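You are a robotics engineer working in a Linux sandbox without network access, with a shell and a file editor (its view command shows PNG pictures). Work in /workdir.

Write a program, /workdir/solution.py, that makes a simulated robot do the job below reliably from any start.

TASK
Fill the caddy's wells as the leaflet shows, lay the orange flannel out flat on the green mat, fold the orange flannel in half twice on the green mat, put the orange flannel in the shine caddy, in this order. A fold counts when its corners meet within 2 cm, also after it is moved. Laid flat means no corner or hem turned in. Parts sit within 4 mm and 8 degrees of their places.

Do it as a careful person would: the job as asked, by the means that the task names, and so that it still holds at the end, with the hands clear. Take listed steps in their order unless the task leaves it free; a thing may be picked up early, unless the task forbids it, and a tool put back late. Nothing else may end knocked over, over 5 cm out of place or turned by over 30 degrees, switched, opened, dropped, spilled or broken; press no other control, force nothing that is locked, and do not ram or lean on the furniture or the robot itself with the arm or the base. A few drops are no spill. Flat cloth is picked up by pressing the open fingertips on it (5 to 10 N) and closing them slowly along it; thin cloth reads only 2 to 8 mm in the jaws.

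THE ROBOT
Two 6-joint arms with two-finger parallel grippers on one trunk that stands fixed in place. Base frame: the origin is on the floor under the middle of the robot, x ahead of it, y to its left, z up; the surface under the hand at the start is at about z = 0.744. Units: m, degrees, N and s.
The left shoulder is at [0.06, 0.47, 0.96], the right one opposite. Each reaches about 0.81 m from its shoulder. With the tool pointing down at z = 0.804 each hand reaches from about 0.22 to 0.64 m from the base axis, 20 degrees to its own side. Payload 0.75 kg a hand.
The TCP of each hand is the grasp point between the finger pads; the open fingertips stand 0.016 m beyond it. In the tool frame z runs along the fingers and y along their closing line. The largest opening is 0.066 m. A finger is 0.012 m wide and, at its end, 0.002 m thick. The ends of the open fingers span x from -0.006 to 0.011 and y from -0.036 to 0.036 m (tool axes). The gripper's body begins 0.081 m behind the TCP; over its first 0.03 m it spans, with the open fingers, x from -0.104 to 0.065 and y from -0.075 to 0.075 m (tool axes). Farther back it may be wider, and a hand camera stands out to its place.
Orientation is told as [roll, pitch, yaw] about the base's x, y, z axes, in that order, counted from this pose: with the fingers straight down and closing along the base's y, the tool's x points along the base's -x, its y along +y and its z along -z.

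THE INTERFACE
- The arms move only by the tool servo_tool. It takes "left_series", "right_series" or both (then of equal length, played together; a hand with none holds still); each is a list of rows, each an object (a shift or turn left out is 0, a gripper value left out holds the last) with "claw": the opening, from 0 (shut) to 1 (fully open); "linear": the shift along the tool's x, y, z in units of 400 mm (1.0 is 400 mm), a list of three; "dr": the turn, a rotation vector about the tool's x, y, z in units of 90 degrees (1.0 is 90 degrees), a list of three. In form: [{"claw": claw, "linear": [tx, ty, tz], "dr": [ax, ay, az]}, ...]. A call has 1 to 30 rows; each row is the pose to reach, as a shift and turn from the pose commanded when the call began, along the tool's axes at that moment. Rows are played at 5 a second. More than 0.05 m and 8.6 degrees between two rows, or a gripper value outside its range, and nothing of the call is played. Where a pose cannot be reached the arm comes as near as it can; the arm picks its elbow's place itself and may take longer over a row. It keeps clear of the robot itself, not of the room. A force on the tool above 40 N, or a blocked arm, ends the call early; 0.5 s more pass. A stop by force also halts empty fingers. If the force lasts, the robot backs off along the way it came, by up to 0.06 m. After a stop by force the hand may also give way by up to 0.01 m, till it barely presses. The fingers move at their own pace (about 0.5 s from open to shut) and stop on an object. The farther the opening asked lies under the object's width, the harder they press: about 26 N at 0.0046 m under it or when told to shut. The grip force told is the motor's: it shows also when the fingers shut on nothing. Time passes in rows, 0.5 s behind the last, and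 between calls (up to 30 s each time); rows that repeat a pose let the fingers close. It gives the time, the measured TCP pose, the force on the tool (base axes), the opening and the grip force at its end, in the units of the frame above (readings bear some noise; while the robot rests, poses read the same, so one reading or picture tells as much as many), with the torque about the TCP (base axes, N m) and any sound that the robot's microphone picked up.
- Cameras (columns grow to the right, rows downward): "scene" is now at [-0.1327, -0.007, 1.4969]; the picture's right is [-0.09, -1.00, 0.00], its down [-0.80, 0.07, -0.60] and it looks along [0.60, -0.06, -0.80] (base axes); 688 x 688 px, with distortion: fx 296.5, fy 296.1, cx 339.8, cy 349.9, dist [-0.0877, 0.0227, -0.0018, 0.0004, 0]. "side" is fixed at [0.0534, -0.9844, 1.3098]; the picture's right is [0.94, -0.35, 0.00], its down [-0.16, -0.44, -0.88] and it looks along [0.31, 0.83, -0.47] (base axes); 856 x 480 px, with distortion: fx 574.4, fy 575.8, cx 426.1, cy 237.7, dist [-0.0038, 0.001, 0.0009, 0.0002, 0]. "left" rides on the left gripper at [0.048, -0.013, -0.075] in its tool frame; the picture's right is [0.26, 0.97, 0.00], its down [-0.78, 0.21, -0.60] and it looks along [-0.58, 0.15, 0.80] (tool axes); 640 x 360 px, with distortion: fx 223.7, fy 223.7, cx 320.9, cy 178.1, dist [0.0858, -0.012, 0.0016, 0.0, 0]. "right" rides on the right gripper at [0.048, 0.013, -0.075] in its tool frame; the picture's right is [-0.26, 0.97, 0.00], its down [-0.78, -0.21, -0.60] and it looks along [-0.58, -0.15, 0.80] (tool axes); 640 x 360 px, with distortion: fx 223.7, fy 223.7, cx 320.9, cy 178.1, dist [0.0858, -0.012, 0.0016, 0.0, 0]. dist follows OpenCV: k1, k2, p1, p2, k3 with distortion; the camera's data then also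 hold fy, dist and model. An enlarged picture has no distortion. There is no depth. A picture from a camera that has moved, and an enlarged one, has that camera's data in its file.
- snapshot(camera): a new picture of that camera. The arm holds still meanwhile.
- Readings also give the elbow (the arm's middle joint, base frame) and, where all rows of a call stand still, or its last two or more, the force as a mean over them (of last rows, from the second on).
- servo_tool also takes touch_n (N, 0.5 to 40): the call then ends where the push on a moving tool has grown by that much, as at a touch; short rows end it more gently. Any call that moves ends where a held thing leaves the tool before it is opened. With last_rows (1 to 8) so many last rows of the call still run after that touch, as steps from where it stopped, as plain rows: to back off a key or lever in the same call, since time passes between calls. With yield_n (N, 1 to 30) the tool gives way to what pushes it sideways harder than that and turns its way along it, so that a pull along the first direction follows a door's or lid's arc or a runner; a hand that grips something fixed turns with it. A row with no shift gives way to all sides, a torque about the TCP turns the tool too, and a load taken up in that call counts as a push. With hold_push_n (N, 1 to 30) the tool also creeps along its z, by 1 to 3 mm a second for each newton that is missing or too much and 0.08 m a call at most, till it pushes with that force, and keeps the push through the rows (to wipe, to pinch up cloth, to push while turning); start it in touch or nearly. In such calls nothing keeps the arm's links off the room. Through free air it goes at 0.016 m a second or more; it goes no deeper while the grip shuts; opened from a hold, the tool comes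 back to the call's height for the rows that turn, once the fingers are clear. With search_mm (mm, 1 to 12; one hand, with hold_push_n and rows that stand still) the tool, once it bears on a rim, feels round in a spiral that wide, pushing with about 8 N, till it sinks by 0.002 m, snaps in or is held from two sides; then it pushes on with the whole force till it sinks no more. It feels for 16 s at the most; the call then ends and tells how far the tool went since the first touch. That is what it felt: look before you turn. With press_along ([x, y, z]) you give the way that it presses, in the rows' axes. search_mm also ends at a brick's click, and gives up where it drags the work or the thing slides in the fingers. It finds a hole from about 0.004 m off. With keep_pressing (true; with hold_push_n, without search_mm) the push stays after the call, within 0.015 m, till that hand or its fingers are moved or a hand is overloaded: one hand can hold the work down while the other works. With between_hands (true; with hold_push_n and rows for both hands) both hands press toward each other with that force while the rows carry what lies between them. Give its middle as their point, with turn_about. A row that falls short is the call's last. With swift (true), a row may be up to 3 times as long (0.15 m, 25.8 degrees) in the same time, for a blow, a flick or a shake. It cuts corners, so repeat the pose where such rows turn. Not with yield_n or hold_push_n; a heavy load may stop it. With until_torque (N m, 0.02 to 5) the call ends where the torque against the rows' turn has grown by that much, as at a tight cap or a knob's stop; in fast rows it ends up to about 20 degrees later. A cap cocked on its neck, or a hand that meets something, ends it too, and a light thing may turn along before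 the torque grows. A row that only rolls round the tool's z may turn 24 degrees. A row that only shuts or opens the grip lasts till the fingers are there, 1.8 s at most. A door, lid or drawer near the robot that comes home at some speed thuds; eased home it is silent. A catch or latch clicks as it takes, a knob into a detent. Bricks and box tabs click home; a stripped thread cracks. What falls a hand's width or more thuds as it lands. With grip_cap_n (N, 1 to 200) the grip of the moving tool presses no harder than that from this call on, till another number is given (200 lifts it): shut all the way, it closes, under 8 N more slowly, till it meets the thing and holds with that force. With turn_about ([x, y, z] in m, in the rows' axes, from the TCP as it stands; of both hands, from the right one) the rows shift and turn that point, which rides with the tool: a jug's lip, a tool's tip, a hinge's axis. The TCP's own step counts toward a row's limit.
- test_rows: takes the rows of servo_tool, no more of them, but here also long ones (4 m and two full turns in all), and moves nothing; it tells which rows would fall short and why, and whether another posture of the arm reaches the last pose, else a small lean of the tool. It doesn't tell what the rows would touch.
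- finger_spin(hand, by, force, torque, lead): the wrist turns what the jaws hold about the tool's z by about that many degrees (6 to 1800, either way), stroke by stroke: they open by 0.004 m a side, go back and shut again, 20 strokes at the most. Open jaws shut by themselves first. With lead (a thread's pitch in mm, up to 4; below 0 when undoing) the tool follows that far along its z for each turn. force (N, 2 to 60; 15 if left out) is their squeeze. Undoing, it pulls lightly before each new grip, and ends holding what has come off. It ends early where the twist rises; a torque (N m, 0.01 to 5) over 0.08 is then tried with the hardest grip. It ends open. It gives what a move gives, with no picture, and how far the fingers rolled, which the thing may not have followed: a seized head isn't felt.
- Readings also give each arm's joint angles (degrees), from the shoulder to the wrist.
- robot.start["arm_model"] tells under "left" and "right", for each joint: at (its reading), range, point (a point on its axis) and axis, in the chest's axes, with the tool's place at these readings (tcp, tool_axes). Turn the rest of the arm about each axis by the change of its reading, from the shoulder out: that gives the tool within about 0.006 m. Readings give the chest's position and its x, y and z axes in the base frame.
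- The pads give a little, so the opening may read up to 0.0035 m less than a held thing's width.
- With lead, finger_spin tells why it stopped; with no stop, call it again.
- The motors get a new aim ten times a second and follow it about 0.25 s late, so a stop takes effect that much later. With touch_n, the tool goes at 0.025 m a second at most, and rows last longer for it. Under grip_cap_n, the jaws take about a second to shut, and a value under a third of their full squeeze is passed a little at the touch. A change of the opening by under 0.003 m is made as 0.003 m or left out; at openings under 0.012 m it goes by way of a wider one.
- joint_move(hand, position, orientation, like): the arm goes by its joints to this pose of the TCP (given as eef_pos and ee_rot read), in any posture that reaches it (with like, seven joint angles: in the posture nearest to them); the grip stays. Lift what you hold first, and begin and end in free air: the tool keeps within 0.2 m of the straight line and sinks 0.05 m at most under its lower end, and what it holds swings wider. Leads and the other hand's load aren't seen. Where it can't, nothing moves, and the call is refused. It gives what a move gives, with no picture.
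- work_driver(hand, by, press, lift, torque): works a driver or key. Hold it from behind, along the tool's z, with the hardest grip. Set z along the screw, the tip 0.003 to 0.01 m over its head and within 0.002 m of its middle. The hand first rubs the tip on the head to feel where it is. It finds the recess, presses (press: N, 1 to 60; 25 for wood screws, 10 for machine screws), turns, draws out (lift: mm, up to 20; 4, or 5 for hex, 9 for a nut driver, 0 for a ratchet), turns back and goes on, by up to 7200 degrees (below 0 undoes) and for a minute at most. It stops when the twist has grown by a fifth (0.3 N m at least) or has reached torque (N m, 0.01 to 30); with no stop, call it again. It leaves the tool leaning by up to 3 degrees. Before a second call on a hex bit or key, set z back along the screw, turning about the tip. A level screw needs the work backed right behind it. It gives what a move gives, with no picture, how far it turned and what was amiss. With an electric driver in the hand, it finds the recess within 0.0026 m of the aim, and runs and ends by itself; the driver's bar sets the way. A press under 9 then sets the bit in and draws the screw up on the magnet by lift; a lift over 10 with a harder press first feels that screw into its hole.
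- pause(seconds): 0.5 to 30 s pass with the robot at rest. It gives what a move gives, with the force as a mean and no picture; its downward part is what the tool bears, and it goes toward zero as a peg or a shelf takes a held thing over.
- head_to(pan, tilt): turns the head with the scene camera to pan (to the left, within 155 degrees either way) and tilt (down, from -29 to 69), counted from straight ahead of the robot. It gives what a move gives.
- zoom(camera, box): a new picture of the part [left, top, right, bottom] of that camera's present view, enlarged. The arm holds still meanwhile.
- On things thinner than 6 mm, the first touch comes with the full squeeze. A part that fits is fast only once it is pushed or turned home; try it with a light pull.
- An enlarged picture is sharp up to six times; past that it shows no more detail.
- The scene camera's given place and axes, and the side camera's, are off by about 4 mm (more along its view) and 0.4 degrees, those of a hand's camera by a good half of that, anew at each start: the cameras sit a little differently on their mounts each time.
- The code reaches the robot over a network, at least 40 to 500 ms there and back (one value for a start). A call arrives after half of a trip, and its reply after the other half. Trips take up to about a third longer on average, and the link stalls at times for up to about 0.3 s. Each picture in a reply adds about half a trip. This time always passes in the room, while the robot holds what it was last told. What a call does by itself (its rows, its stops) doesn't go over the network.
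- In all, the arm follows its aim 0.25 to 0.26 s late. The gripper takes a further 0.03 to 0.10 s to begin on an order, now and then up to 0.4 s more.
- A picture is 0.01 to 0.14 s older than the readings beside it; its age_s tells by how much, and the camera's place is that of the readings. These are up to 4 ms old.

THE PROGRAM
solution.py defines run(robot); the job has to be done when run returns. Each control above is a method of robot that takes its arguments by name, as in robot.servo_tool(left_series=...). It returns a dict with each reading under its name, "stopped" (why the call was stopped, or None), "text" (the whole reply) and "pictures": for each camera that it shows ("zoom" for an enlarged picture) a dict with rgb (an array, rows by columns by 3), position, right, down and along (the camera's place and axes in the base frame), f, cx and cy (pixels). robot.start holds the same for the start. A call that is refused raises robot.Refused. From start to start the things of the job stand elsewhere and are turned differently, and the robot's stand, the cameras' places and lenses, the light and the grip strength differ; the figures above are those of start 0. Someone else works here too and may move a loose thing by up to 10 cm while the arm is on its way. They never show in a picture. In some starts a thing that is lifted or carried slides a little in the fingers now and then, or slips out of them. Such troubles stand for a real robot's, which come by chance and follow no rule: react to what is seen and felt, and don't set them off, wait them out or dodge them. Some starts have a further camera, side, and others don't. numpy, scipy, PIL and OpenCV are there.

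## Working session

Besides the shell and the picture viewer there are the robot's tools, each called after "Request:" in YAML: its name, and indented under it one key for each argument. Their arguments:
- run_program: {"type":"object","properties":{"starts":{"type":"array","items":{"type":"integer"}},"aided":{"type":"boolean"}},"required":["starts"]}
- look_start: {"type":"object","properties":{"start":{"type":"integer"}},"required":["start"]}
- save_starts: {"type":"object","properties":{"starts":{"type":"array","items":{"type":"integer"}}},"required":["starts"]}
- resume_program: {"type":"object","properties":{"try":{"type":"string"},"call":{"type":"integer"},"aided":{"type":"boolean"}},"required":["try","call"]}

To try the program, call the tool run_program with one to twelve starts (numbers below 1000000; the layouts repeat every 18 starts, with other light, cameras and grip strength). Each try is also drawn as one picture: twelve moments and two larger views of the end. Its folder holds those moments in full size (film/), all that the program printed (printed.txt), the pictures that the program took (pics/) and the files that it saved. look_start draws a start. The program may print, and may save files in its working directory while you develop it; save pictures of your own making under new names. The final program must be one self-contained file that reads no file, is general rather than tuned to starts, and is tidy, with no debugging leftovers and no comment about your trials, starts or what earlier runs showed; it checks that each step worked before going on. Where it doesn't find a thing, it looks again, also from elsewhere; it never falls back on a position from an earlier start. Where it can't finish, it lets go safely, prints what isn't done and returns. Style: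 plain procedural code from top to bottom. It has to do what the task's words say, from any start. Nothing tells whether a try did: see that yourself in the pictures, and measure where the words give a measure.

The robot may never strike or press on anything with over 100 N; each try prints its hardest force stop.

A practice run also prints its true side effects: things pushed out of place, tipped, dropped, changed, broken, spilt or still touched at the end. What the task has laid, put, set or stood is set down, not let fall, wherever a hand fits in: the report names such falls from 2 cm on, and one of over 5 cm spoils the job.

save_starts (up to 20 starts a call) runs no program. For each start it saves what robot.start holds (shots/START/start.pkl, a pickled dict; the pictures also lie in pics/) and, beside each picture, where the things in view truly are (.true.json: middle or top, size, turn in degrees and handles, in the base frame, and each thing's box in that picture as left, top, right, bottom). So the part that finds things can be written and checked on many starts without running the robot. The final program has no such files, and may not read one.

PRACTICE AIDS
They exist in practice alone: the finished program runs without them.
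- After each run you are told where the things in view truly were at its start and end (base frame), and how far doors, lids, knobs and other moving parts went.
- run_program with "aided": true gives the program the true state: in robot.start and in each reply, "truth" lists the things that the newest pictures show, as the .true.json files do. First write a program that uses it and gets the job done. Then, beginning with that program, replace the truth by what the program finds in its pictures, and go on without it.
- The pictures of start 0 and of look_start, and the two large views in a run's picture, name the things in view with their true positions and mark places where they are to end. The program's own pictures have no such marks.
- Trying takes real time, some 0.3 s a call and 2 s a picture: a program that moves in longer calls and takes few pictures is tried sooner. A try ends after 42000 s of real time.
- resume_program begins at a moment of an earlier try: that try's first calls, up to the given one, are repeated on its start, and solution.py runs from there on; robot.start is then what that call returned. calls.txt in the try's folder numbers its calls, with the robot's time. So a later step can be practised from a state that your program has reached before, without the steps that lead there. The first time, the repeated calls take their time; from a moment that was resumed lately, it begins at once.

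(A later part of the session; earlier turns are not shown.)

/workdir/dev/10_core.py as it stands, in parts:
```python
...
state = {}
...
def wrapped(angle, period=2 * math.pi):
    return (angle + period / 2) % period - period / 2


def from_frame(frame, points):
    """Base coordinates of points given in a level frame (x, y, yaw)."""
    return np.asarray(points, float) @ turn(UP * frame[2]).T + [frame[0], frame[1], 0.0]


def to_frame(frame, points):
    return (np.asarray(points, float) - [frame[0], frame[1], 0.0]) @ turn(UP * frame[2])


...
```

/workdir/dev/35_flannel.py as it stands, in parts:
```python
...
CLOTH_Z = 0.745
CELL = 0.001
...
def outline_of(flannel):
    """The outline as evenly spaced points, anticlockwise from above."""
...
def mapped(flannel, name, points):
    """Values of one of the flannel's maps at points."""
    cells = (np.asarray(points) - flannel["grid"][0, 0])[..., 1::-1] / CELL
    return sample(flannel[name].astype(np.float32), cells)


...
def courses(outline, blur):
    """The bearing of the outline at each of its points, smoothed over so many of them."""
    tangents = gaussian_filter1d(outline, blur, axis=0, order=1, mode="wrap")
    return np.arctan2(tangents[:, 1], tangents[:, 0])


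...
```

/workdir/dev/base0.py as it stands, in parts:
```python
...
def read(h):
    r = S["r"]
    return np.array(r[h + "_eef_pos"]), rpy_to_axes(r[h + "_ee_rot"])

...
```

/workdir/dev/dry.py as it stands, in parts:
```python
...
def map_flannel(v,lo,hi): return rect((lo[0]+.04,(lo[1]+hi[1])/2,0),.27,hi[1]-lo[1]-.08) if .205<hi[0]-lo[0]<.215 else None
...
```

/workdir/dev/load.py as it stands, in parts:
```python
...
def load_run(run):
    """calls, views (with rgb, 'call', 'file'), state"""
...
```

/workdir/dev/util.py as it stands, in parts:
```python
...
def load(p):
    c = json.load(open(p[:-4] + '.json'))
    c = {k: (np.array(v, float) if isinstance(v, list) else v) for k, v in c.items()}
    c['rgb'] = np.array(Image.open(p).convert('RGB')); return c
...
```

```bash
cd /workdir && cat dev/40_cloth.py dev/45_hems.py dev/47_iron.py dev/70_stow.py
```

```text
# ---------------------------------------------------------------- handling cloth


def pressing(hand, point, facing, pitch=0, tilt=np.zeros(3)):
    """A free pose with both fingertips on the surface at a point, pitched about as asked, or None."""
    for lean in sorted(range(-44, 45, 2), key=lambda lean: abs(lean - pitch)):
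        heel = 0.0035 + 0.003 * abs(math.sin(math.radians(lean)))
        pose = leaning(hand, surface_at(point) + heel * UP, facing, heading(facing), [lean], tilt)
        if pose is not None:
            return pose
    return None


def thickness(hand):
    """What the shut jaws hold, with what their squeeze takes away."""
    return opening(hand) + 0.000022 * state["readings"][hand + "_finger_force"]


def holding(hands):
    return all(opening(hand) > 0.001 for hand in hands)


def bear_down(hands, push):
    """Has the motors press the fingertips straight down with a force, where they stand."""
    aims = {}
    for hand in hands:
        q, first = readings_for(hand, *state["goal"][hand]), state["aim"][hand]
        state["push"][hand], state["going"][hand] = push, np.array([0.0, push > 0, 0.0, 0.0, 0.0, 0.0])
        aims[hand] = [blend(hand, first, motor_aim(hand, q, state["going"][hand]), share, False) for share in (0.25, 0.5, 0.75, 1.0)]
    play(aims)


def slide_jaws(shifts, width):
    """Brings the pressing jaws slowly to a width, while each hand moves by its shift. Near their end they shut at once."""
    first, starts, push = max(opening(hand) for hand in shifts), goals(shifts), max(state["push"].values())
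    for _ in range(4):
        now = max(opening(hand) for hand in shifts)
        widths = np.linspace(now, width, math.ceil(abs(width - now) / 0.0045 + 1e-6) + 1)[1:]
        widths = np.repeat(np.r_[widths[:-1][widths[:-1] > 0.012], width], 2)
        shares = (np.convolve(np.r_[now, widths], [0.5, 0.5], "valid") - first) / (width - first)
        if not follow({hand: [shifted(starts[hand], shift * share) for share in shares] for hand, shift in shifts.items()},
                      widths=widths)["stopped"]:
            break
        for hand, shift in shifts.items():
            state["goal"][hand] = shifted(starts[hand], shift * (opening(hand) - first) / (width - first))
        if all(abs(opening(hand) - width) < 0.004 for hand in shifts):
            break
        bear_down(shifts, push)
    set_jaws({hand: width for hand in shifts})


def rise(hands, shift):
    """Lifts the hands off the surface that they pressed on."""
    bear_down(hands, 0.0)
    go(goals(hands), shift, step=0.012)


def press(poses, push):
    """Sets the fingertips down exactly, from just above, and presses."""
    go(poses, 0.004 * UP, step=0.007)
    settle(poses, 0.0008, 3)
    go(poses, step=0.004)
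    bear_down(poses, push)


def pinch(poses, shifts, width, push=8.0, lift=0.02 * UP):
    """From above their poses, presses the open fingertips on the cloth, closes them along it and lifts a little.

    Each hand moves by its shift as the jaws gather the cloth. One that stays empty tries again, more firmly."""
    empty = poses
    for more in (0.0, 3.0):
        go(empty, 0.025 * UP, step=0.02, jaws=width)
        press(empty, push + more)
        peek(empty, "push")
        slide_jaws({hand: shifts[hand] for hand in empty}, 0.0)
        peek(empty, "shut")
        rise(empty, lift)
        peek(empty, "up")
        empty = {hand: pose for hand, pose in empty.items() if thickness(hand) < 0.0017}
        if not empty:
            return True
    return False


def let_go(hands):
    """Opens the jaws over the cloth and lifts them clear of it."""
    set_jaws({hand: 0.04 for hand in hands}, 4)
    go(goals(hands), 0.06 * UP, step=0.02)


def pat(point):
    """Presses the cloth down at a point with the shut fingertips of the nearer hand."""
    hand = nearer_first(point)[0]
    pose = pressing(hand, point, bearing(outward(hand, point)))
    if pose is not None:
        approach({hand: pose}, 0.1)
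        go({hand: pose}, 0.04 * UP, step=0.02, jaws=0.0)
        settle([hand], 0.001, 2)
        go({hand: pose}, 0.003 * UP, step=0.006)
        bear_down([hand], 10.0)
        rise([hand], 0.08 * UP)


def drag(starts, ends):
    """Presses the shut fingertips of both hands on the cloth at two points and slides it. False if they can't reach."""
    for hands, facing in itertools.product((HANDS, HANDS[::-1]), np.radians([70, 55, 40, 25, 10])):
        first, last = ({hand: pressing(hand, point, -SIDE[hand] * facing, 10) for hand, point in zip(hands, points)}
                       for points in (starts, ends))
        if None not in [*first.values(), *last.values()] and apart(first) and apart(last):
            approach(first)
            go(first, 0.02 * UP, step=0.02, jaws=0.0)
            press(first, 5.0)
            go(last, step=0.008)
            rise(HANDS, 0.06 * UP)
            return True
    return False


def slide_flannel(flannel, place):
    """Draws the open flannel to a place by the two quarters that lead. False if the hands can't do that."""
    corners, frame = corners_of((0.0, 0.0, 0.0), (0.095, 0.095), CLOTH_Z), frame_of(flannel["square"])
    lead = corners[np.argsort(corners @ to_frame(frame, np.r_[place[:2], 0.0]))[2:]]
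    lead = lead[np.argsort(-lead[:, 1])]
    log("SLIDE", frame, place)
    return drag(from_frame(frame, lead), from_frame(place, lead))


# ---------------------------------------------------------------- holding the flannel by a hem

HEM = 0.03  # how much of a hem is gathered into the jaws
HEM_WIDTH = 0.04
SIDE_GAP = 0.018  # how far from its ends both hands pinch a hem
HANGING = 0.24  # how far the flannel hangs down from them
FACE_TO_FACE, BACK_TO_BACK = 14, -18  # the pitch of the hands. Back to back, they come much nearer to each other
# Reach and rise of the hands as the free hem meets the mat. It has to brush the mat first, or it tucks under.
BRUSH = ((-0.087, 0.042), (-0.087, 0.022), (-0.04, 0.009), (0.008, -0.004), (0.053, -0.036), (0.097, -0.077), (0.14, -0.108),
         (0.18, -0.132))


def line_of(left, right):
    """The middle, bearing and length of the line from a point on the right to one on the left."""
    return (left + right) / 2, bearing(left - right), np.linalg.norm((left - right)[:2])


def hem_spot(hem, index):
    """A point of a hem, and the way into the flannel from there."""
    near = hem[max(index - 14, 0):index + 15]
    return near.mean(0), np.cross(UP, level(near[-1] - near[0]))


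def hem_grip(hand, spot, toward, pitch, roll=0.0, depth=HEM - HEM_WIDTH / 2):
    """A pose with the jaws across a hem, their middle so deep inside a spot, or None. With a roll, the outer finger bears.

    The fingers lean along the hem toward a point. With a pitch below zero, the hand has its back to that point."""
    point, inward = spot
    inside, along = point + depth * inward, np.cross(inward, UP)
    if np.all(np.abs(to_frame(state["caddy"], inside)[:2]) < CADDY_HALF + 0.025):
        return None
    facing = bearing(along if (along @ (toward - point) > 0) == (pitch >= 0) else -along)
    return pressing(hand, inside, facing, pitch, roll * inward)


def hem_grips(spots, least=FACE_TO_FACE, **options):
    """Poses of both hands at two spots of a hem, or None if they have no room there."""
    for pitch in least + np.sign(least) * np.array([0, 8, 16]):
        poses = {hand: hem_grip(hand, spots[hand], spots[other(hand)][0], pitch, **options) for hand in HANDS}
        if None in poses.values():
            break
        if apart(poses):
            return poses
    return None


def come_over(poses):
    """Brings leaning hands over their poses from the side of their wrists, so that they keep clear of each other."""
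    approach({hand: shifted(pose, -0.06 * at_height(pose[1][:, 2], 0.0)) for hand, pose in poses.items()})


def pinch_hem(poses, spots):
    """Gathers a hem against the fingers that stand on the cloth. False, with the hands clear, if one stays empty."""
    come_over(poses)
    if pinch(poses, {hand: (HEM_WIDTH / 2 + 0.001) * spots[hand][1] for hand in poses}, HEM_WIDTH):
        log("HEM", ["%.4f" % thickness(hand) for hand in poses])
        return True
    let_go(poses)
    return False


def hem_poses(points, yaw, pitch):
    """Poses of the hands that hold a hem at two points, with their jaws along a bearing."""
    return side_by_side({hand: (point, yaw - SIDE[hand] * np.sign(pitch) * math.pi / 2,
                                -SIDE[hand] * abs(pitch) * heading(yaw + math.pi / 2)) for hand, point in zip(HANDS, points)})


def hem_hold(place, reach, height, hold):
    """Poses of the hands at a height over the mat and so far beyond a place. The hold is their span and their pitch."""
    return hem_poses(from_frame(place, [[reach, SIDE[hand] * hold[0] / 2, MAT_Z + height] for hand in HANDS]), place[2], hold[1])


def follow_both(path, step):
    follow({hand: [poses[hand] for poses in path] for hand in HANDS}, step=step)


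def carry_hem(place, stages, hold, step):
    """Takes the hem in both hands through stages, each a reach beyond a place and a height."""
    follow_both([hem_hold(place, reach, height, hold) for reach, height in stages], step)


def brush_stages(place, length):
    """The stages that land a hem, this far below the hands, at a place. They keep clear of the robot's stand."""
    reaches, rises = np.transpose(BRUSH)
    lacking = np.maximum(PLATFORM_X + 0.025 - place[0] - reaches[:3], 0)
    return np.c_[reaches + np.r_[lacking, lacking[2] * np.array([0.6, 0.4, 0.2, 0.0, 0.0])], length + rises]


def lift_by_hem(poses, spots, hold, place):
    """Both hands pinch a hem, peel the flannel off and carry it to a place. False if they missed."""
    if not pinch_hem(poses, spots):
        return False
    middle, across, _ = line_of(held_point("left"), held_point("right"))
    peeled = np.r_[(middle + 0.04 * (spots["left"][1] + spots["right"][1]))[:2], across - math.pi / 2]
    reach, height = brush_stages(place, HANGING)[0]
    way = np.r_[from_frame(place, [reach, 0.0, 0.0])[:2] - peeled[:2], wrapped(place[2] - peeled[2])]
    path = [hem_hold(peeled, 0.0, 0.18, hold)] + [hem_hold(peeled + share * way, 0.0, height, hold) for share in np.linspace(0, 1, 5)]
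    follow_both(path, 0.025)
    return holding(HANDS)


def land_hem(place, hold, lowerings):
    """Lands the free hem of the hanging flannel at a place, and again from other heights till it lies spread there.

    Gives the frame at the middle of that hem, or None if it isn't spread, and the frame that the hands went along."""
    region = corners_of(np.r_[from_frame(place, [0.03, 0, 0])[:2], place[2]], (0.1, FLANNEL / 2 + 0.05), CLOTH_Z)
    track, free, miss = place, None, np.zeros(3)
    for count, (lower, change) in enumerate(zip(lowerings, np.diff(lowerings, prepend=0.0))):
        track = np.r_[from_frame(track, [change, 0.0, 0.0] - miss)[:2], place[2]]
        stages = brush_stages(track, HANGING - lower)
        if count:
            carry_hem(track, [(0.09, stages[0, 1])], hold, 0.03)
        carry_hem(track, stages[:2], hold, 0.025)
        peek(HANDS, "hang")
        carry_hem(track, stages[2:], hold, 0.06)
        flannel = map_flannel(scene_zoom(region), region.min(0), region.max(0))
        VIEWS[-1][1]["tag"] = "look free"; cloth("free")
        if flannel is None or not holding(HANDS):
            return None, track
        left, right, flaw = near_hem(flannel, place[2])
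        log("FREE", np.ravel([to_frame(place, c)[:2] for c in (left, right)]), "flaw %.3f" % flaw)
        middle, across, _ = line_of(left, right)
        free = np.r_[middle[:2], across - math.pi / 2] if flaw < SPREAD else None
        miss = to_frame(place, middle) * (flaw < SPREAD, flaw < 2 * SPREAD, 0.0)
        if free is not None and miss[0] > -0.017 and abs(miss[1]) < 0.012:
            break
    return free, track


def leaflet_room(start):
    """How far the hands may reach beyond a frame, short of the leaflet."""
    return MAT_HALF - 0.012 - to_frame(state["mat"], np.r_[start[:2], 0.0])[0]


def sweep_hem(start, reach, end, hold, height):
    """Lets the hem go, so far beyond a frame, and sweeps its gathered flap over with the nearer fingers."""
    set_jaws({hand: 0.022 for hand in HANDS}, 3)
    end = min(end, leaflet_room(start))
    carry_hem(start, [((reach + end) / 2, 0.015), (end, height)], hold, 0.008)
    peek(HANDS, "swept")
    go(goals(HANDS), 0.045 * UP, step=0.02)


def lay_out(start, hold):
    """Lays the rest of the flannel down beyond its landed hem."""
    reach = min(FLANNEL - HEM, leaflet_room(start))
    carry_hem(start, [(reach - 0.02, 0.06), (reach, 0.018)], hold, 0.02)
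    sweep_hem(start, reach, reach + 0.048, hold, 0.01)


def near_spots(flannel, gaps):
    """The spots for both hands, these gaps from the ends of the near hem. Where it is raised, its stripe tells its place."""
    left, right, _ = near_hem(flannel, flannel["frame"][2])
    along, dents = level(right - left), dent_depths(flannel, left, right)
    depths = np.minimum(np.median([dents[3:15], dents[-15:-3]], 1), stripe_depths(flannel, left, right)[::2] - FIRST_STRIPE + 0.005)
    ends = [end + SIDE[hand] * gap * along + max(depth, -0.025) * np.cross(UP, along)
            for hand, end, gap, depth in zip(HANDS, (left, right), gaps, depths)]
    return {hand: (end, np.cross(UP, level(ends[1] - ends[0]))) for hand, end in zip(HANDS, ends)}


# ---------------------------------------------------------------- smoothing hems

STROKE = {"roll": -2.5, "depth": FULL_OPENING / 2}  # the inner finger bears, and the outer one ends on the spot
CRIMP = {"depth": 0.023}


def stroke(poses, inward):
    """One finger of each hand holds the cloth down while the other strokes it outward, till the jaws stand open at their pose."""
    firsts = {hand: shifted(pose, FULL_OPENING / 2 * inward) for hand, pose in poses.items()}
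    come_over(firsts)
    go(firsts, 0.03 * UP, step=0.02, jaws=0.0)
    press(firsts, 6.0)
    slide_jaws({hand: -FULL_OPENING / 2 * inward for hand in poses}, FULL_OPENING)
    peek(poses, "swept")
    rise(poses, 0.035 * UP)


def crimp(poses):
    """Raises a low ridge behind a hem and opens it again, so that the hem stays down."""
    go(poses, 0.035 * UP, step=0.02, jaws=0.038)
    peek(poses, "opened")
    press(poses, 8.0)
    set_jaws({hand: 0.022 for hand in poses}, 6)
    set_jaws({hand: 0.044 for hand in poses}, 8)
    rise(poses, 0.06 * UP)


def iron_spot(point, inward, is_hem=True):
    """One hand strokes the cloth out toward a point, and crimps it if the hem lies there. False if no hand reaches it."""
    for slant, hand in itertools.product(np.radians([0, 20, -20, 40, -40]), nearer_first(point)):
        spot = point, heading(bearing(inward) + slant)
        stroking, crimping = (hem_grip(hand, spot, point + outward(hand, point), 0, **options) for options in (STROKE, CRIMP))
        if stroking and is_free(hand, *shifted(stroking, STROKE["depth"] * spot[1]), 0.0):
            log("STROKE", hand, point, "%.0f" % math.degrees(bearing(spot[1])), is_hem and bool(crimping))
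            park([other(hand)])
            stroke({hand: stroking}, spot[1])
            if is_hem and crimping:
                crimp({hand: crimping})
            return True
    return False


def far_spots(left, right):
    """The spots for both hands at the very ends of a far hem."""
    along = level(right - left)
    return {hand: (end + SIDE[hand] * 0.013 * along, np.cross(along, UP)) for hand, end in zip(HANDS, (left, right))}


def iron_hem(left, right, pitch):
    """Strokes out and crimps both ends of the far hem, with both hands at once where they have room."""
    spots = far_spots(left, right)
    stroking, crimping = (hem_grips(spots, pitch, **options) for options in (STROKE, CRIMP))
    log("IRON", left, right, bool(stroking and crimping))
    if stroking and crimping:
        stroke(stroking, spots["left"][1])
        crimp(crimping)
    else:
        for spot in spots.values():
            iron_spot(*spot)


# ---------------------------------------------------------------- putting the flannel in the caddy

TRAY_MIDDLE = np.array([0.04, 0.0, 0.0])  # in the caddy's frame
TRAY_HALF = np.array([0.0975, 0.115])
# The way of the closed corner over the tray's left wall: left of the tray's middle, height over its floor, and turn.
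STOW_PATH = ((0.2, 0.023, -0.2), (0.15, 0.05, -0.4), (0.08, 0.05, -0.6), (0.0, 0.05, -0.6), (-0.05, 0.03, -0.6),
             (-0.07, 0.008, -0.6))


def stow(flannel):
    """The right hand pinches the closed corner, which keeps the layers together, and draws the flannel into the tray."""
    find_caddy([])
    corner = flannel["box"][closed_corner(flannel)]
    inward = level(flannel["box"].mean(0) - corner)
    pose = pressing("right", corner + 0.017 * inward, bearing(np.cross(inward, UP)), 0, 3.0 * inward)
    if pose is None:
        raise Trouble("the folded flannel is out of reach")
    approach({"right": pose})
    if not pinch({"right": pose}, {"right": 0.023 * inward}, 0.05, 9.0, 0.012 * UP):
        return
    log("THICK %.4f" % thickness("right")); cloth("up")
    start = to_frame(state["caddy"], held_point("right")) - TRAY_MIDDLE
    stages = [stage for stage in STOW_PATH[:-1] if stage[0] < start[1]] + [STOW_PATH[-1]]
    follow({"right": [carrying("right", from_frame(state["caddy"], TRAY_MIDDLE + [0.016, left, TRAY_Z + height]),
                               state["caddy"][2] + math.pi / 4 + angle) for left, height, angle in stages]}, step=0.012)
    cloth("laid")
    set_jaws({"right": 0.03}, 4)
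    go(goals(["right"]), 0.09 * UP, step=0.015)


def is_stowed(flannel):
    inside = np.abs(to_frame(state["caddy"], flannel["box"]) - TRAY_MIDDLE)[:, :2] < TRAY_HALF + (0.025, 0.008)
    return is_quartered(flannel) and inside.all()
```

```bash
cd /workdir && python3 dev/t90.py laid,second,crimped 1 0.67 runs/110_start{1,3,14,20,26,7} && sed -n 1,40p dev/sim.py
```

```text
# kinematic dry run of the cloth code on recorded flannels
exec(open('dev/tips.py').read().split("if __name__")[0])
import time
STYLE = {"depth": 0.028, "depth2": 0.025, "rise": 0.002, "apex": 0.8}
def log(*a): pass
def peek(*a): pass
TRACE=[]
def play(aims, claws=None, **o):
    for h,p in aims.items():
        for pose in p:
            q=joints_of(h,*pose); TRACE.append((h,q,pose))
        state['aim'][h]=p[-1]
    return {'stopped':None}
def hand_pose(h): return state['goal'][h]
def opening(h): return 0.002
def reset_aim(h): pass
def take_stock(h): pass
for run in sys.argv[1:]:
    for f in flannels(run):
        park(HANDS); TRACE.clear(); t=time.time()
        pair=best_pair(f); t1=time.time()-t
        if pair is None or abs(f['middle'][1]-state['mat'][1])>.2: drag_out(f); w='drag'
        else: spread(pair); w='spread'
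        park(HANDS)
        out=[]
        for h in HANDS:
            q=np.array([x[1] for x in TRACE if x[0]==h]); out.append((np.degrees(np.abs(np.diff(q,axis=0)).max(0)).round(),np.degrees(q[:,5].min()).round(),np.degrees(q[:,5].max()).round(), int(((q<JOINT_LOW-.06)|(q>JOINT_HIGH+.06)).any(1).sum())))
        print(run[-7:],w,'%.1f %.1f'%(t1,time.time()-t),len(TRACE),out, f['sides'].round(3), f['gaps'].round(3))
```

View /workdir/pics/m.png

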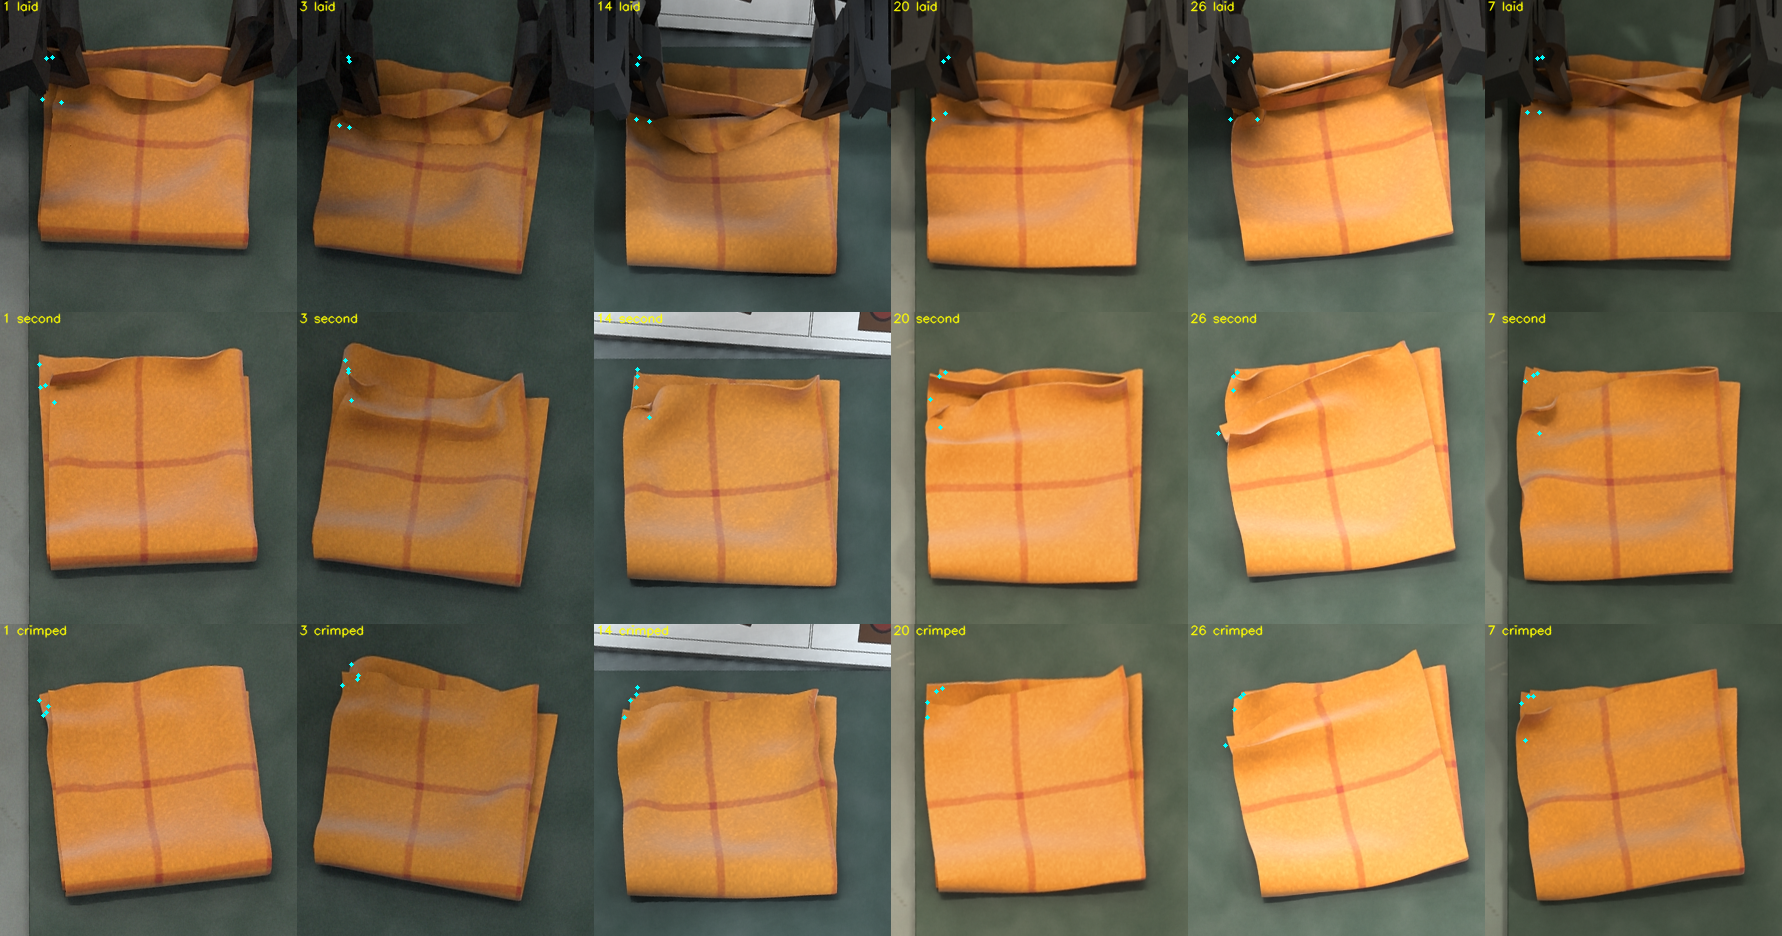

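```bash
cd /workdir && cat dev/35_flannel.py; cat dev/load.py
```

```text
# ---------------------------------------------------------------- seeing the flannel

FLANNEL = 0.27  # the length of its sides
FIRST_STRIPE = 0.064  # how far from each hem a red stripe runs
STRIPE_STEP = 0.075
SPREAD = 0.016  # a hem that shows less amiss than this has nothing turned in
CLOTH_Z = 0.745
CELL = 0.001


def tints_at(view, points):
    """The warmth, redness and glow seen at points. The flannel's warmth is over 1 where it faces the camera, less on folds."""
    colours = sample(log_colours(view, 0.6), project(view, points))
    red, green, blue = np.moveaxis(np.where(colours > 0, colours - state["bench"], 0), -1, 0)
    redness = red - green - 0.39 * (red - blue)
    red = np.where(colours[..., 0] > math.log(256), np.maximum(red, green + 0.7 * (green - blue)), red)  # overexposed
    return red - blue, redness, 1.8 * red - blue


def stripes_in(warmth, redness, mask):
    """How much redder than the rest of the flannel each place is, without the sheen of its slopes."""
    return redness - np.median(redness[mask]) - 0.25 * np.maximum(np.median(warmth[mask]) - warmth, 0)


def map_flannel(view, low, high, cell=CELL):
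    """Maps of the flannel from above, or None."""
    grid = level_grid(low, high, cell, CLOTH_Z)
    warmth, redness, glow = tints_at(view, grid)
    over_caddy = np.all(np.abs(to_frame(state["caddy"], grid)[..., :2] - [0.008, -0.008]) < CADDY_HALF + 0.012 + cell, -1)
    cores = patches(opened(glow > 1.0, 3), 0.0004 / cell ** 2)
    near = cv2.distanceTransform(np.uint8(~np.any(cores, 0)), cv2.DIST_L2, 3) * cell < 0.012 if cores else False
    found = patches(near & np.where(over_caddy, glow > 1.0, warmth > 0.4), 0.008 / cell ** 2)
    if not found:
        return None
    mask = max(found, key=lambda patch: np.maximum(glow[patch] - 1.1, 0).sum())
    return {"grid": grid, "warmth": warmth, "stripes": stripes_in(warmth, redness, mask), "mask": filled(mask)}


def outline_of(flannel):
    """The outline as evenly spaced points, anticlockwise from above."""
    rows = max(cv2.findContours(flannel["mask"].astype(np.uint8), cv2.RETR_EXTERNAL, cv2.CHAIN_APPROX_NONE)[0], key=len)
    points = gaussian_filter1d(flannel["grid"][rows[:, 0, 1], rows[:, 0, 0]], 0.8, axis=0, mode="wrap")
    if cv2.contourArea(points[:, :2].astype(np.float32), True) < 0:
        points = points[::-1]
    points = np.r_[points, points[:1]]
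    run = np.r_[0, np.cumsum(np.linalg.norm(np.diff(points, axis=0), axis=1))]
    return np.stack([np.interp(np.arange(0, run[-1], CELL), run, points[:, k]) for k in range(3)], -1)


def mapped(flannel, name, points):
    """Values of one of the flannel's maps at points."""
    cells = (np.asarray(points) - flannel["grid"][0, 0])[..., 1::-1] / CELL
    return sample(flannel[name].astype(np.float32), cells)


def stripe_depths(flannel, start, end, parts=3):
    """How far to the left of a line a stripe runs along it, in so many parts of its length."""
    depths = np.arange(0.011, 0.102, CELL)
    lines = start + np.linspace(0.04, 0.96, 60)[:, None, None] * (end - start) + depths[:, None] * np.cross(UP, unit(end - start))
    redness = gaussian_filter1d(mapped(flannel, "stripes", lines), 1.0, axis=1)
    contrast = np.clip(redness[:, 7:-7] - np.maximum(redness[:, :-14], redness[:, 14:]), -0.02, 0.15)
    return depths[7:-7][contrast.reshape(parts, 60 // parts, -1).mean(1).argmax(1)]


def dent_depths(flannel, start, end):
    """How far to the left of a line the flannel begins, at a hundred places along it."""
    depths = np.arange(-0.02, 0.08, CELL)
    lines = np.linspace(start, end, 100)[:, None] + depths[:, None] * np.cross(UP, unit(end - start))
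    return depths[((mapped(flannel, "mask", lines) > 0.5) | (depths == depths[-1])).argmax(1)]


def courses(outline, blur):
    """The bearing of the outline at each of its points, smoothed over so many of them."""
    tangents = gaussian_filter1d(outline, blur, axis=0, order=1, mode="wrap")
    return np.arctan2(tangents[:, 1], tangents[:, 0])


def stripe_contrast(flannel, starts, bearings, reaches):
    """How clearly a stripe runs along each ray from starts, up to 1."""
    ways = np.stack([np.cos(bearings), np.sin(bearings), 0 * bearings], -1)[..., None, None, :]
    points = starts[..., None, None, :] + reaches[:, None, None] * ways + np.c_[[-0.007, 0.0, 0.007]] * np.cross(UP, ways)
    redness = np.where(mapped(flannel, "mask", points) > 0.99, mapped(flannel, "stripes", points), np.nan)
    return np.nan_to_num(np.clip(redness[..., 1] - redness[..., ::2].max(-1), -0.05, 0.2)).mean(-1) / 0.2


def hem_signs(flannel):
    """For each point of the outline: how clearly a stripe meets it squarely, and how much it looks like a thin edge."""
    outline, course = flannel["outline"], courses(flannel["outline"], 12)
    slants = np.radians(np.arange(-60, 61, 7.5))
    contrast = stripe_contrast(flannel, outline[:, None], course[:, None] + math.pi / 2 + slants, np.arange(0.004, 0.032, 0.002))
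    best = contrast.max(1)
    crossing = (best == maximum_filter1d(best, 31, mode="wrap")) * np.clip(3 * best - 0.5, 0, 1) * np.exp(
        -(slants[contrast.argmax(1)] / 0.6) ** 4)
    inward = np.stack([-np.sin(course), np.cos(course), 0 * course], -1)
    beside = stripe_contrast(flannel, outline[:, None] + np.c_[np.arange(0.052, 0.071, 0.002)] * inward[:, None],
                             np.repeat(course[:, None], 10, 1), np.arange(-0.012, 0.013, 0.003)).max(1)
    return crossing, np.clip(2 * beside, 0, 1), mapped(flannel, "warmth", outline + 0.003 * inward) - np.percentile(flannel["warmth"][flannel["mask"]], 60)


def find_hems(flannel):
    """Stretches of the outline, running anticlockwise, each with a score that tells how much it looks like a hem.

    Three stripes cross a hem squarely, and a fourth runs beside it."""
    outline, fine = flannel["outline"], courses(flannel["outline"], 4)
    bends = np.abs(wrapped(np.roll(fine, -10) - np.roll(fine, 10)))
    kinks = (bends > 0.85) & (bends == maximum_filter1d(bends, 15, mode="wrap"))
    crossing, beside, rim = hem_signs(flannel)
    runs = []
    for middle in {*np.flatnonzero(crossing > 0.1), *range(0, len(outline), 40)}:
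        halves, stripes = [], 0.6 * crossing[middle]
        for way in (-1, 1):
            half = (middle + way * np.arange(170)) % len(outline)
            stripe = 55 + np.argmax(crossing[half[55:100]])
            crossed = crossing[half[stripe]] * (np.abs(wrapped(fine[half[:stripe - 8]] - fine[middle])).max() < 1.2)
            first, last = (stripe + 10, stripe + 60) if crossed > 0.1 else (0, 135)
            halves.append(half[:first + np.argmax(np.r_[kinks[half[first:last]], True]) + 1])
            stripes += crossed
        run = np.r_[halves[0][:0:-1], halves[1]]
        chord = outline[run[-1]] - outline[run[0]]
        length = np.linalg.norm(chord)
        if length > 0.13:
            runs.append(((0.3 + stripes) * (1 + beside[run].mean()) * math.exp(2 * min(np.median(rim[run]), -0.1))
                         * length ** 3 / (CELL * len(run)) ** 2 * (1 - 0.25 * unit(chord)[1]), run))
    hems = []
    for score, run in sorted(runs, key=lambda run: -run[0]):
        if not any(run[len(run) // 2] in hem for _, hem in hems):
            hems.append((score, run))
    return [(score, outline[hem]) for score, hem in hems]


def near_hem(flannel, yaw):
    """The left and right corner of the edge that faces the robot, and by how much it differs from a spread hem."""
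    outline = outline_of(flannel)
    depth = outline @ heading(yaw)
    edge = outline[(depth < depth.min() + 0.06) & (np.abs(wrapped(courses(outline, 4) - yaw + math.pi / 2)) < 0.9)]
    dx, dy, x, y = cv2.fitLine(edge[:, :2].astype(np.float32) / CELL, cv2.DIST_HUBER, 0, 0.01, 0.01).ravel()
    frame = (x * CELL, y * CELL, yaw + wrapped(math.atan2(dy, dx) + math.pi / 2 - yaw, math.pi))
    local = to_frame(frame, flannel["grid"][flannel["mask"]])
    ends = np.percentile(local[local[:, 0] < 0.04, 1], (99.8, 0.2))
    left, right = from_frame(frame, [[0.0, end, CLOTH_Z] for end in ends])
    gaps = np.linalg.norm(outline - np.array([left, right])[:, None], axis=2).min(1)
    state["why"] = np.round(1000 * np.array([*gaps, np.abs(dent_depths(flannel, left, right)[6:-6]).max(), *(stripe_depths(flannel, left, right) - FIRST_STRIPE), ends[0] - ends[1]]))
    return left, right, max(*gaps, np.abs(dent_depths(flannel, left, right)[6:-6]).max(), 0.7 * abs(ends[0] - ends[1] - FLANNEL),
                            np.abs(stripe_depths(flannel, left, right) - FIRST_STRIPE).max())


def fit_box(outline):
    """The corners where the four straight sides of an outline meet: far left, near left, near right, far right."""
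    yaw = wrapped(math.radians(cv2.minAreaRect(outline[:, :2].astype(np.float32))[2]), math.pi / 2)
    local = to_frame((0, 0, yaw), outline)
    low, high = local.min(0), local.max(0)
    sides = []
    for axis, bound in ((0, high), (1, high), (0, low), (1, low)):
        share = (local[:, 1 - axis] - low[1 - axis]) / (high - low)[1 - axis]
        side = outline[(np.abs(local[:, axis] - bound[axis]) < 0.4 * (high - low)[axis]) & (np.abs(share - 0.5) < 0.36)]
        if len(side) < 10:
            return from_frame((0, 0, yaw), [[high[0], high[1], CLOTH_Z], [low[0], high[1], CLOTH_Z],
                                            [low[0], low[1], CLOTH_Z], [high[0], low[1], CLOTH_Z]])
        dx, dy, x, y = cv2.fitLine(side[:, :2].astype(np.float32) / CELL, cv2.DIST_HUBER, 0, 0.01, 0.01).ravel()
        sides.append(np.cross([x * CELL, y * CELL, 1.0], [dx, dy, 0.0]))
    meets = np.cross(sides, np.roll(sides, -1, 0))
    return np.c_[meets[:, :2] / meets[:, 2:], [CLOTH_Z] * 4]


def middle_line(flannel, bearings):
    """The middle one of the three stripes that run across one of these bearings, and how clearly they show."""
    points = flannel["grid"][flannel["mask"]][::3] - flannel["middle"]
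    redness = np.clip(flannel["stripes"][flannel["mask"]][::3], -0.03, 0.15)
    found = []
    for angle in bearings:
        bins = np.clip(np.round(points @ heading(angle) / CELL).astype(int) + 150, 0, 300)
        profile = gaussian_filter1d(np.bincount(bins, redness, 301), 1.5) - gaussian_filter1d(np.bincount(bins, redness, 301), 8)
        comb = sum(profile[150 + step - 37:150 + step + 38] for step in round(STRIPE_STEP / CELL) * np.array([-1, 0, 1]))
        found.append((comb.max() / redness.size / redness.std(), angle, (comb.argmax() - 37) * CELL + flannel["middle"] @ heading(angle)))
    clearness, angle, offset = max(found)
    return np.r_[heading(angle)[:2], -offset], clearness


def fit_square(flannel):
    """Where the stripes say that the corners of a nearly open flannel belong, in the order of its box; and how clearly."""
    lines, clearness = zip(*(middle_line(flannel, flannel["frame"][2] + np.radians(about + np.arange(-20, 20, 0.5))) for about in (0, 90)))
    meets = np.array([np.cross(lines[0] - [0, 0, ahead * FLANNEL / 2], lines[1] - [0, 0, left * FLANNEL / 2])
                      for ahead, left in ((1, 1), (-1, 1), (-1, -1), (1, -1))])
    return np.c_[meets[:, :2] / meets[:, 2:], [CLOTH_Z] * 4], min(clearness)


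def flaws_of(flannel):
    """The places just inside the hems that lie bare, worst first: each with how far the flannel is from it, and which way."""
    square = flannel["square"]
    inward = np.array([level(square.mean(0) - corner) for corner in square])
    places = np.linspace(square + 0.012 * inward, np.roll(square + 0.012 * inward, -1, 0), 4, endpoint=False)
    places[0] = square + 0.008 * inward
    flaws = []
    for place in places.reshape(-1, 3):
        offsets = place - flannel["outline"]
        distances = np.linalg.norm(offsets, axis=1)
        if mapped(flannel, "mask", place) < 0.5:
            beyond = place + 0.01 * level(offsets[distances.argmin()] + 0.001 * level(place - square.mean(0))) - flannel["outline"]
            reaches = np.linalg.norm(beyond, axis=1)
            flaws.append((distances.min(), place, level(beyond[reaches < reaches.min() + 0.004].mean(0))))
    return sorted(flaws, key=lambda flaw: -flaw[0])


def frame_of(corners):
    return np.r_[corners.mean(0)[:2], bearing(corners[0] + corners[3] - corners[1] - corners[2])]


def describe(flannel):
    flannel["outline"] = outline_of(flannel)
    flannel["middle"] = flannel["grid"][flannel["mask"]].mean(0)
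    flannel["area"] = flannel["mask"].sum() * CELL ** 2
    flannel["box"] = box = fit_box(flannel["outline"])
    flannel["sides"] = np.linalg.norm(box - np.roll(box, 1, 0), axis=1)
    flannel["gaps"] = np.linalg.norm(flannel["outline"] - box[:, None], axis=2).min(1)
    flannel["dents"] = np.array([dent_depths(flannel, box[k], box[(k + 1) % 4]) for k in range(4)])
    flannel["tucks"] = FIRST_STRIPE - np.array([stripe_depths(flannel, box[k], box[(k + 1) % 4]) for k in range(4)])
    flannel["frame"] = frame_of(box)
    flannel["square"], flannel["clearness"] = fit_square(flannel)
    return flannel


def look_at_flannel():
    """Finds the flannel in a wide view and maps it from an enlarged one. The hands must be out of the way."""
    for attempt in range(3):
        view = scene_view()
        state["bench"] = bench_seen(view)
        rough = map_flannel(view, BENCH_LOW, BENCH_HIGH, 0.003)
        if rough is not None:
            points = rough["grid"][rough["mask"]]
            low, high = points.min(0) - 0.025, points.max(0) + 0.025
            flannel = map_flannel(scene_zoom(corners_of(np.r_[(low + high)[:2] / 2, 0], (high - low) / 2, CLOTH_Z)),
                                  low, high)
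            if flannel is not None:
                return describe(flannel)
    raise Trouble("the flannel was not found")
import glob, pickle, json, os, sys
for _f in sorted(glob.glob('/workdir/dev/[1-8][0-9]_*.py')): exec(compile(open(_f).read(), _f, 'exec'))
from PIL import Image
np.set_printoptions(precision=4, suppress=True, linewidth=220)
def saveim(p, a): Image.fromarray(np.clip(a, 0, 255).astype(np.uint8)).save(p)
def load_run(run):
    """calls, views (with rgb, 'call', 'file'), state"""
    calls, views, st = pickle.load(open(run + '/log.pkl', 'rb'))
    fs = [f for f in sorted(glob.glob(run + '/pics/*.png'), key=lambda f: int(os.path.basename(f).split('_')[0])) if not os.path.basename(f).startswith('000')]
    out = []; fs = fs[len(fs) - len(views):]
    for (k, v), f in zip(views, fs):
        v = dict(v); v['rgb'] = np.array(Image.open(f).convert('RGB')); v['call'] = k; v['file'] = f; v.pop('colours', None); out.append(v)
    assert len(fs) == len(views), (len(fs), len(views))
    return calls, out, st
def truth_of(start):
    return {t['name']: t for t in json.load(open(f'/workdir/shots/{start % 18}/pics/000_scene.true.json'))['things']}
def num(run): return int(run.rstrip('/').split('start')[-1])
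def tool_view(v):
    return placed(v, v['mount'][0], v['mount'][1])
def replay_aims(calls):
    """commanded pose per hand after each call (valid while no stops)"""
    aim={}; out=[]
    for name,args,rep in calls:
        if name=='joint_move':
            aim[args['hand']]=(np.array(args['position']),Rotation.from_euler('xyz',args['orientation'],degrees=True).as_matrix()@FINGERS_DOWN)
        if name=='servo_tool':
            for h in HANDS:
                if h+'_series' in args and h in aim:
                    r=args[h+'_series'][-1]; p,R=aim[h]
                    aim[h]=(p+R@np.array(r.get('linear',[0,0,0]))*.4, R@turn(np.array(r.get('dr',[0,0,0]))*math.pi/2))
                    if rep['stopped'] or 'hold_push_n' in args: aim.pop(h)
        out.append(dict(aim))
    return out
def rep_pose(rep,h):
    return np.array(rep[h+'_eef_pos']),Rotation.from_euler('xyz',rep[h+'_ee_rot'],degrees=True).as_matrix()@FINGERS_DOWN
def jac(h,q):
    p,R=pose_of(h,q); J=np.zeros((6,6))
    for i in range(6):
        p2,R2=pose_of(h,q+np.eye(6)[i]*1e-5); J[:3,i]=(p2-p)/1e-5; J[3:,i]=turn_between(R,R2)/1e-5
    return J
```

```bash
cd /workdir && cat > dev/t96.py <<'E'
# nose profiles at fold-2 "laid"
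exec(open('dev/load.py').read())
rows=[]
for run in sys.argv[1:]:
    calls,views,st=load_run(run); state.update(st)
    vs=[v for v in views if v.get('tag','').startswith('look')]
    cut=[i for i,v in enumerate(vs) if 'drawn' in v['tag']]
    if not cut: continue
    for v in vs[cut[0]:]:
        if v['tag']!='look laid': continue
        c=np.array(v['truth']['orange flannel']['own_corners'])+np.r_[st['mat'][:2]-v['truth']['green mat']['top'][:2],0]
        far=c[np.argsort(-c[:,0])[:2]].mean(0)
        fl=map_flannel(v,far-[.19,.19,0],far+[-.03,.04,0])
        out=outline_of(fl)
        edge=out[(out[:,0]<out[:,0].min()+.035)&(np.abs(wrapped(courses(out,4)+math.pi/2))<.5)]
        dx,dy,x,y=cv2.fitLine(edge[:,:2].astype(np.float32)/CELL,cv2.DIST_HUBER,0,.01,.01).ravel()
        fr=(x*CELL,y*CELL,wrapped(math.atan2(dy,dx)+math.pi/2,math.pi))
        left=to_frame(fr,edge)[:,1].max()
        d=np.arange(-.01,.1,CELL)
        pts=from_frame(fr,np.stack(np.broadcast_arrays(d[None],(left-np.arange(.008,.048,.002))[:,None],CLOTH_Z),-1))
        m=mapped(fl,'mask',pts)>.5; r=mapped(fl,'stripes',pts); first=m.argmax(1)
        prof=np.mean([r[i,k:k+90] for i,k in enumerate(first) if k<20],0)
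        s=45+gaussian_filter1d(prof,1.5)[45:].argmax(); f=1000*(to_frame(fr,far)[0]-d[first].mean())
        rows.append((f-s,'%-12s f-s %3.0f f %3.0f s %d  '%(run[5:],f-s,f,s)+' '.join('%3.0f'%(100*p) for p in prof[:20])))
for r in sorted(rows): print(r[1])
E
python3 dev/t96.py runs/109_start* runs/110_start*
```

```text
109_start9   f-s  38 f 127 s 89   -9  -3  -2  -3  -4  -4  -5  -5  -5  -5  -5  -5  -5  -5  -5  -5  -5  -4  -4  -3
109_start35  f-s  40 f 113 s 73   -9  -4  -1  -1  -0   1   4   6   7   7   6   4   1  -2  -6  -7  -8  -8  -8  -8
110_start1   f-s  49 f 121 s 72  -11  -5   0   6   9   9   8   7   2  -3  -6  -7  -7  -7  -7  -7  -7  -7  -6  -6
109_start1   f-s  50 f 123 s 73  -10  -4   0   3   5   5   5   3   2   0  -1  -2  -4  -6  -7  -7  -7  -6  -6  -5
109_start20  f-s  51 f 120 s 69   -1   5   3  -2  -6  -7  -7  -7  -7  -6  -6  -6  -5  -5  -4  -4  -3  -2  -2  -2
109_start12  f-s  52 f 130 s 78   -9   1   7   8   8   6   3  -1  -5  -7  -8  -8  -8  -8  -8  -8  -8  -8  -8  -7
109_start22  f-s  52 f 124 s 72   -7  -3  -5  -6  -6  -5  -5  -4  -4  -3  -3  -2  -2  -2  -2  -2  -2  -2  -2  -2
109_start3   f-s  56 f 123 s 67   -7   0   5   6   4   2   0  -2  -4  -5  -6  -6  -6  -5  -5  -4  -3  -2  -2  -2
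110_start24  f-s  56 f 136 s 80  -10  -2  -1  -3  -4  -5  -5  -5  -5  -5  -5  -5  -5  -6  -6  -5  -5  -5  -5  -4
110_start9   f-s  57 f 128 s 71   -9  -2  -3  -5  -5  -6  -6  -6  -5  -5  -5  -5  -4  -4  -4  -3  -3  -2  -1  -1
109_start14  f-s  58 f 142 s 84   -9  -3  -4  -5  -6  -7  -7  -7  -7  -7  -7  -7  -7  -7  -7  -7  -7  -7  -6  -6
109_start31  f-s  60 f 122 s 62   -4   3   1  -2  -4  -5  -5  -6  -6  -6  -6  -6  -6  -6  -6  -6  -6  -5  -5  -4
110_start3   f-s  61 f 126 s 65   -4   3   1  -2  -5  -6  -6  -6  -6  -7  -7  -7  -6  -6  -6  -6  -6  -5  -5  -3
110_start12  f-s  64 f 133 s 69   -7  -2  -4  -6  -6  -6  -5  -5  -5  -4  -4  -3  -3  -3  -2  -2  -1  -1  -0  -0
109_start24  f-s  65 f 135 s 70   -8  -2  -4  -5  -5  -6  -6  -6  -5  -6  -5  -5  -5  -5  -5  -4  -3  -3  -2  -2
110_start22  f-s  66 f 134 s 68   -6  -2  -2  -2  -4  -5  -6  -6  -7  -7  -7  -7  -7  -6  -6  -5  -4  -4  -3  -3
110_start35  f-s  67 f 131 s 64  -10  -3  -1  -1  -2  -3  -4  -5  -5  -5  -6  -6  -6  -6  -6  -6  -6  -5  -5  -3
109_start7   f-s  69 f 137 s 68  -10  -2  -1  -2  -4  -4  -5  -5  -5  -5  -5  -5  -5  -5  -5  -5  -5  -5  -5  -5
110_start7   f-s  69 f 136 s 67  -11  -1  -0  -3  -4  -4  -4  -5  -5  -5  -5  -5  -5  -5  -5  -5  -5  -4  -4  -4
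110_start26  f-s  71 f 136 s 65   -5   1   1  -1  -3  -4  -5  -5  -5  -6  -6  -6  -6  -6  -6  -6  -6  -5  -5  -4
110_start20  f-s  74 f 138 s 64   -8  -1   2   1  -1  -3  -4  -5  -5  -5  -6  -6  -6  -6  -6  -6  -5  -4  -4  -3
110_start14  f-s  77 f 136 s 59  -11  -5  -2  -2  -2  -3  -4  -6  -7  -7  -8  -8  -8  -8  -8  -8  -8  -7  -7  -6
```

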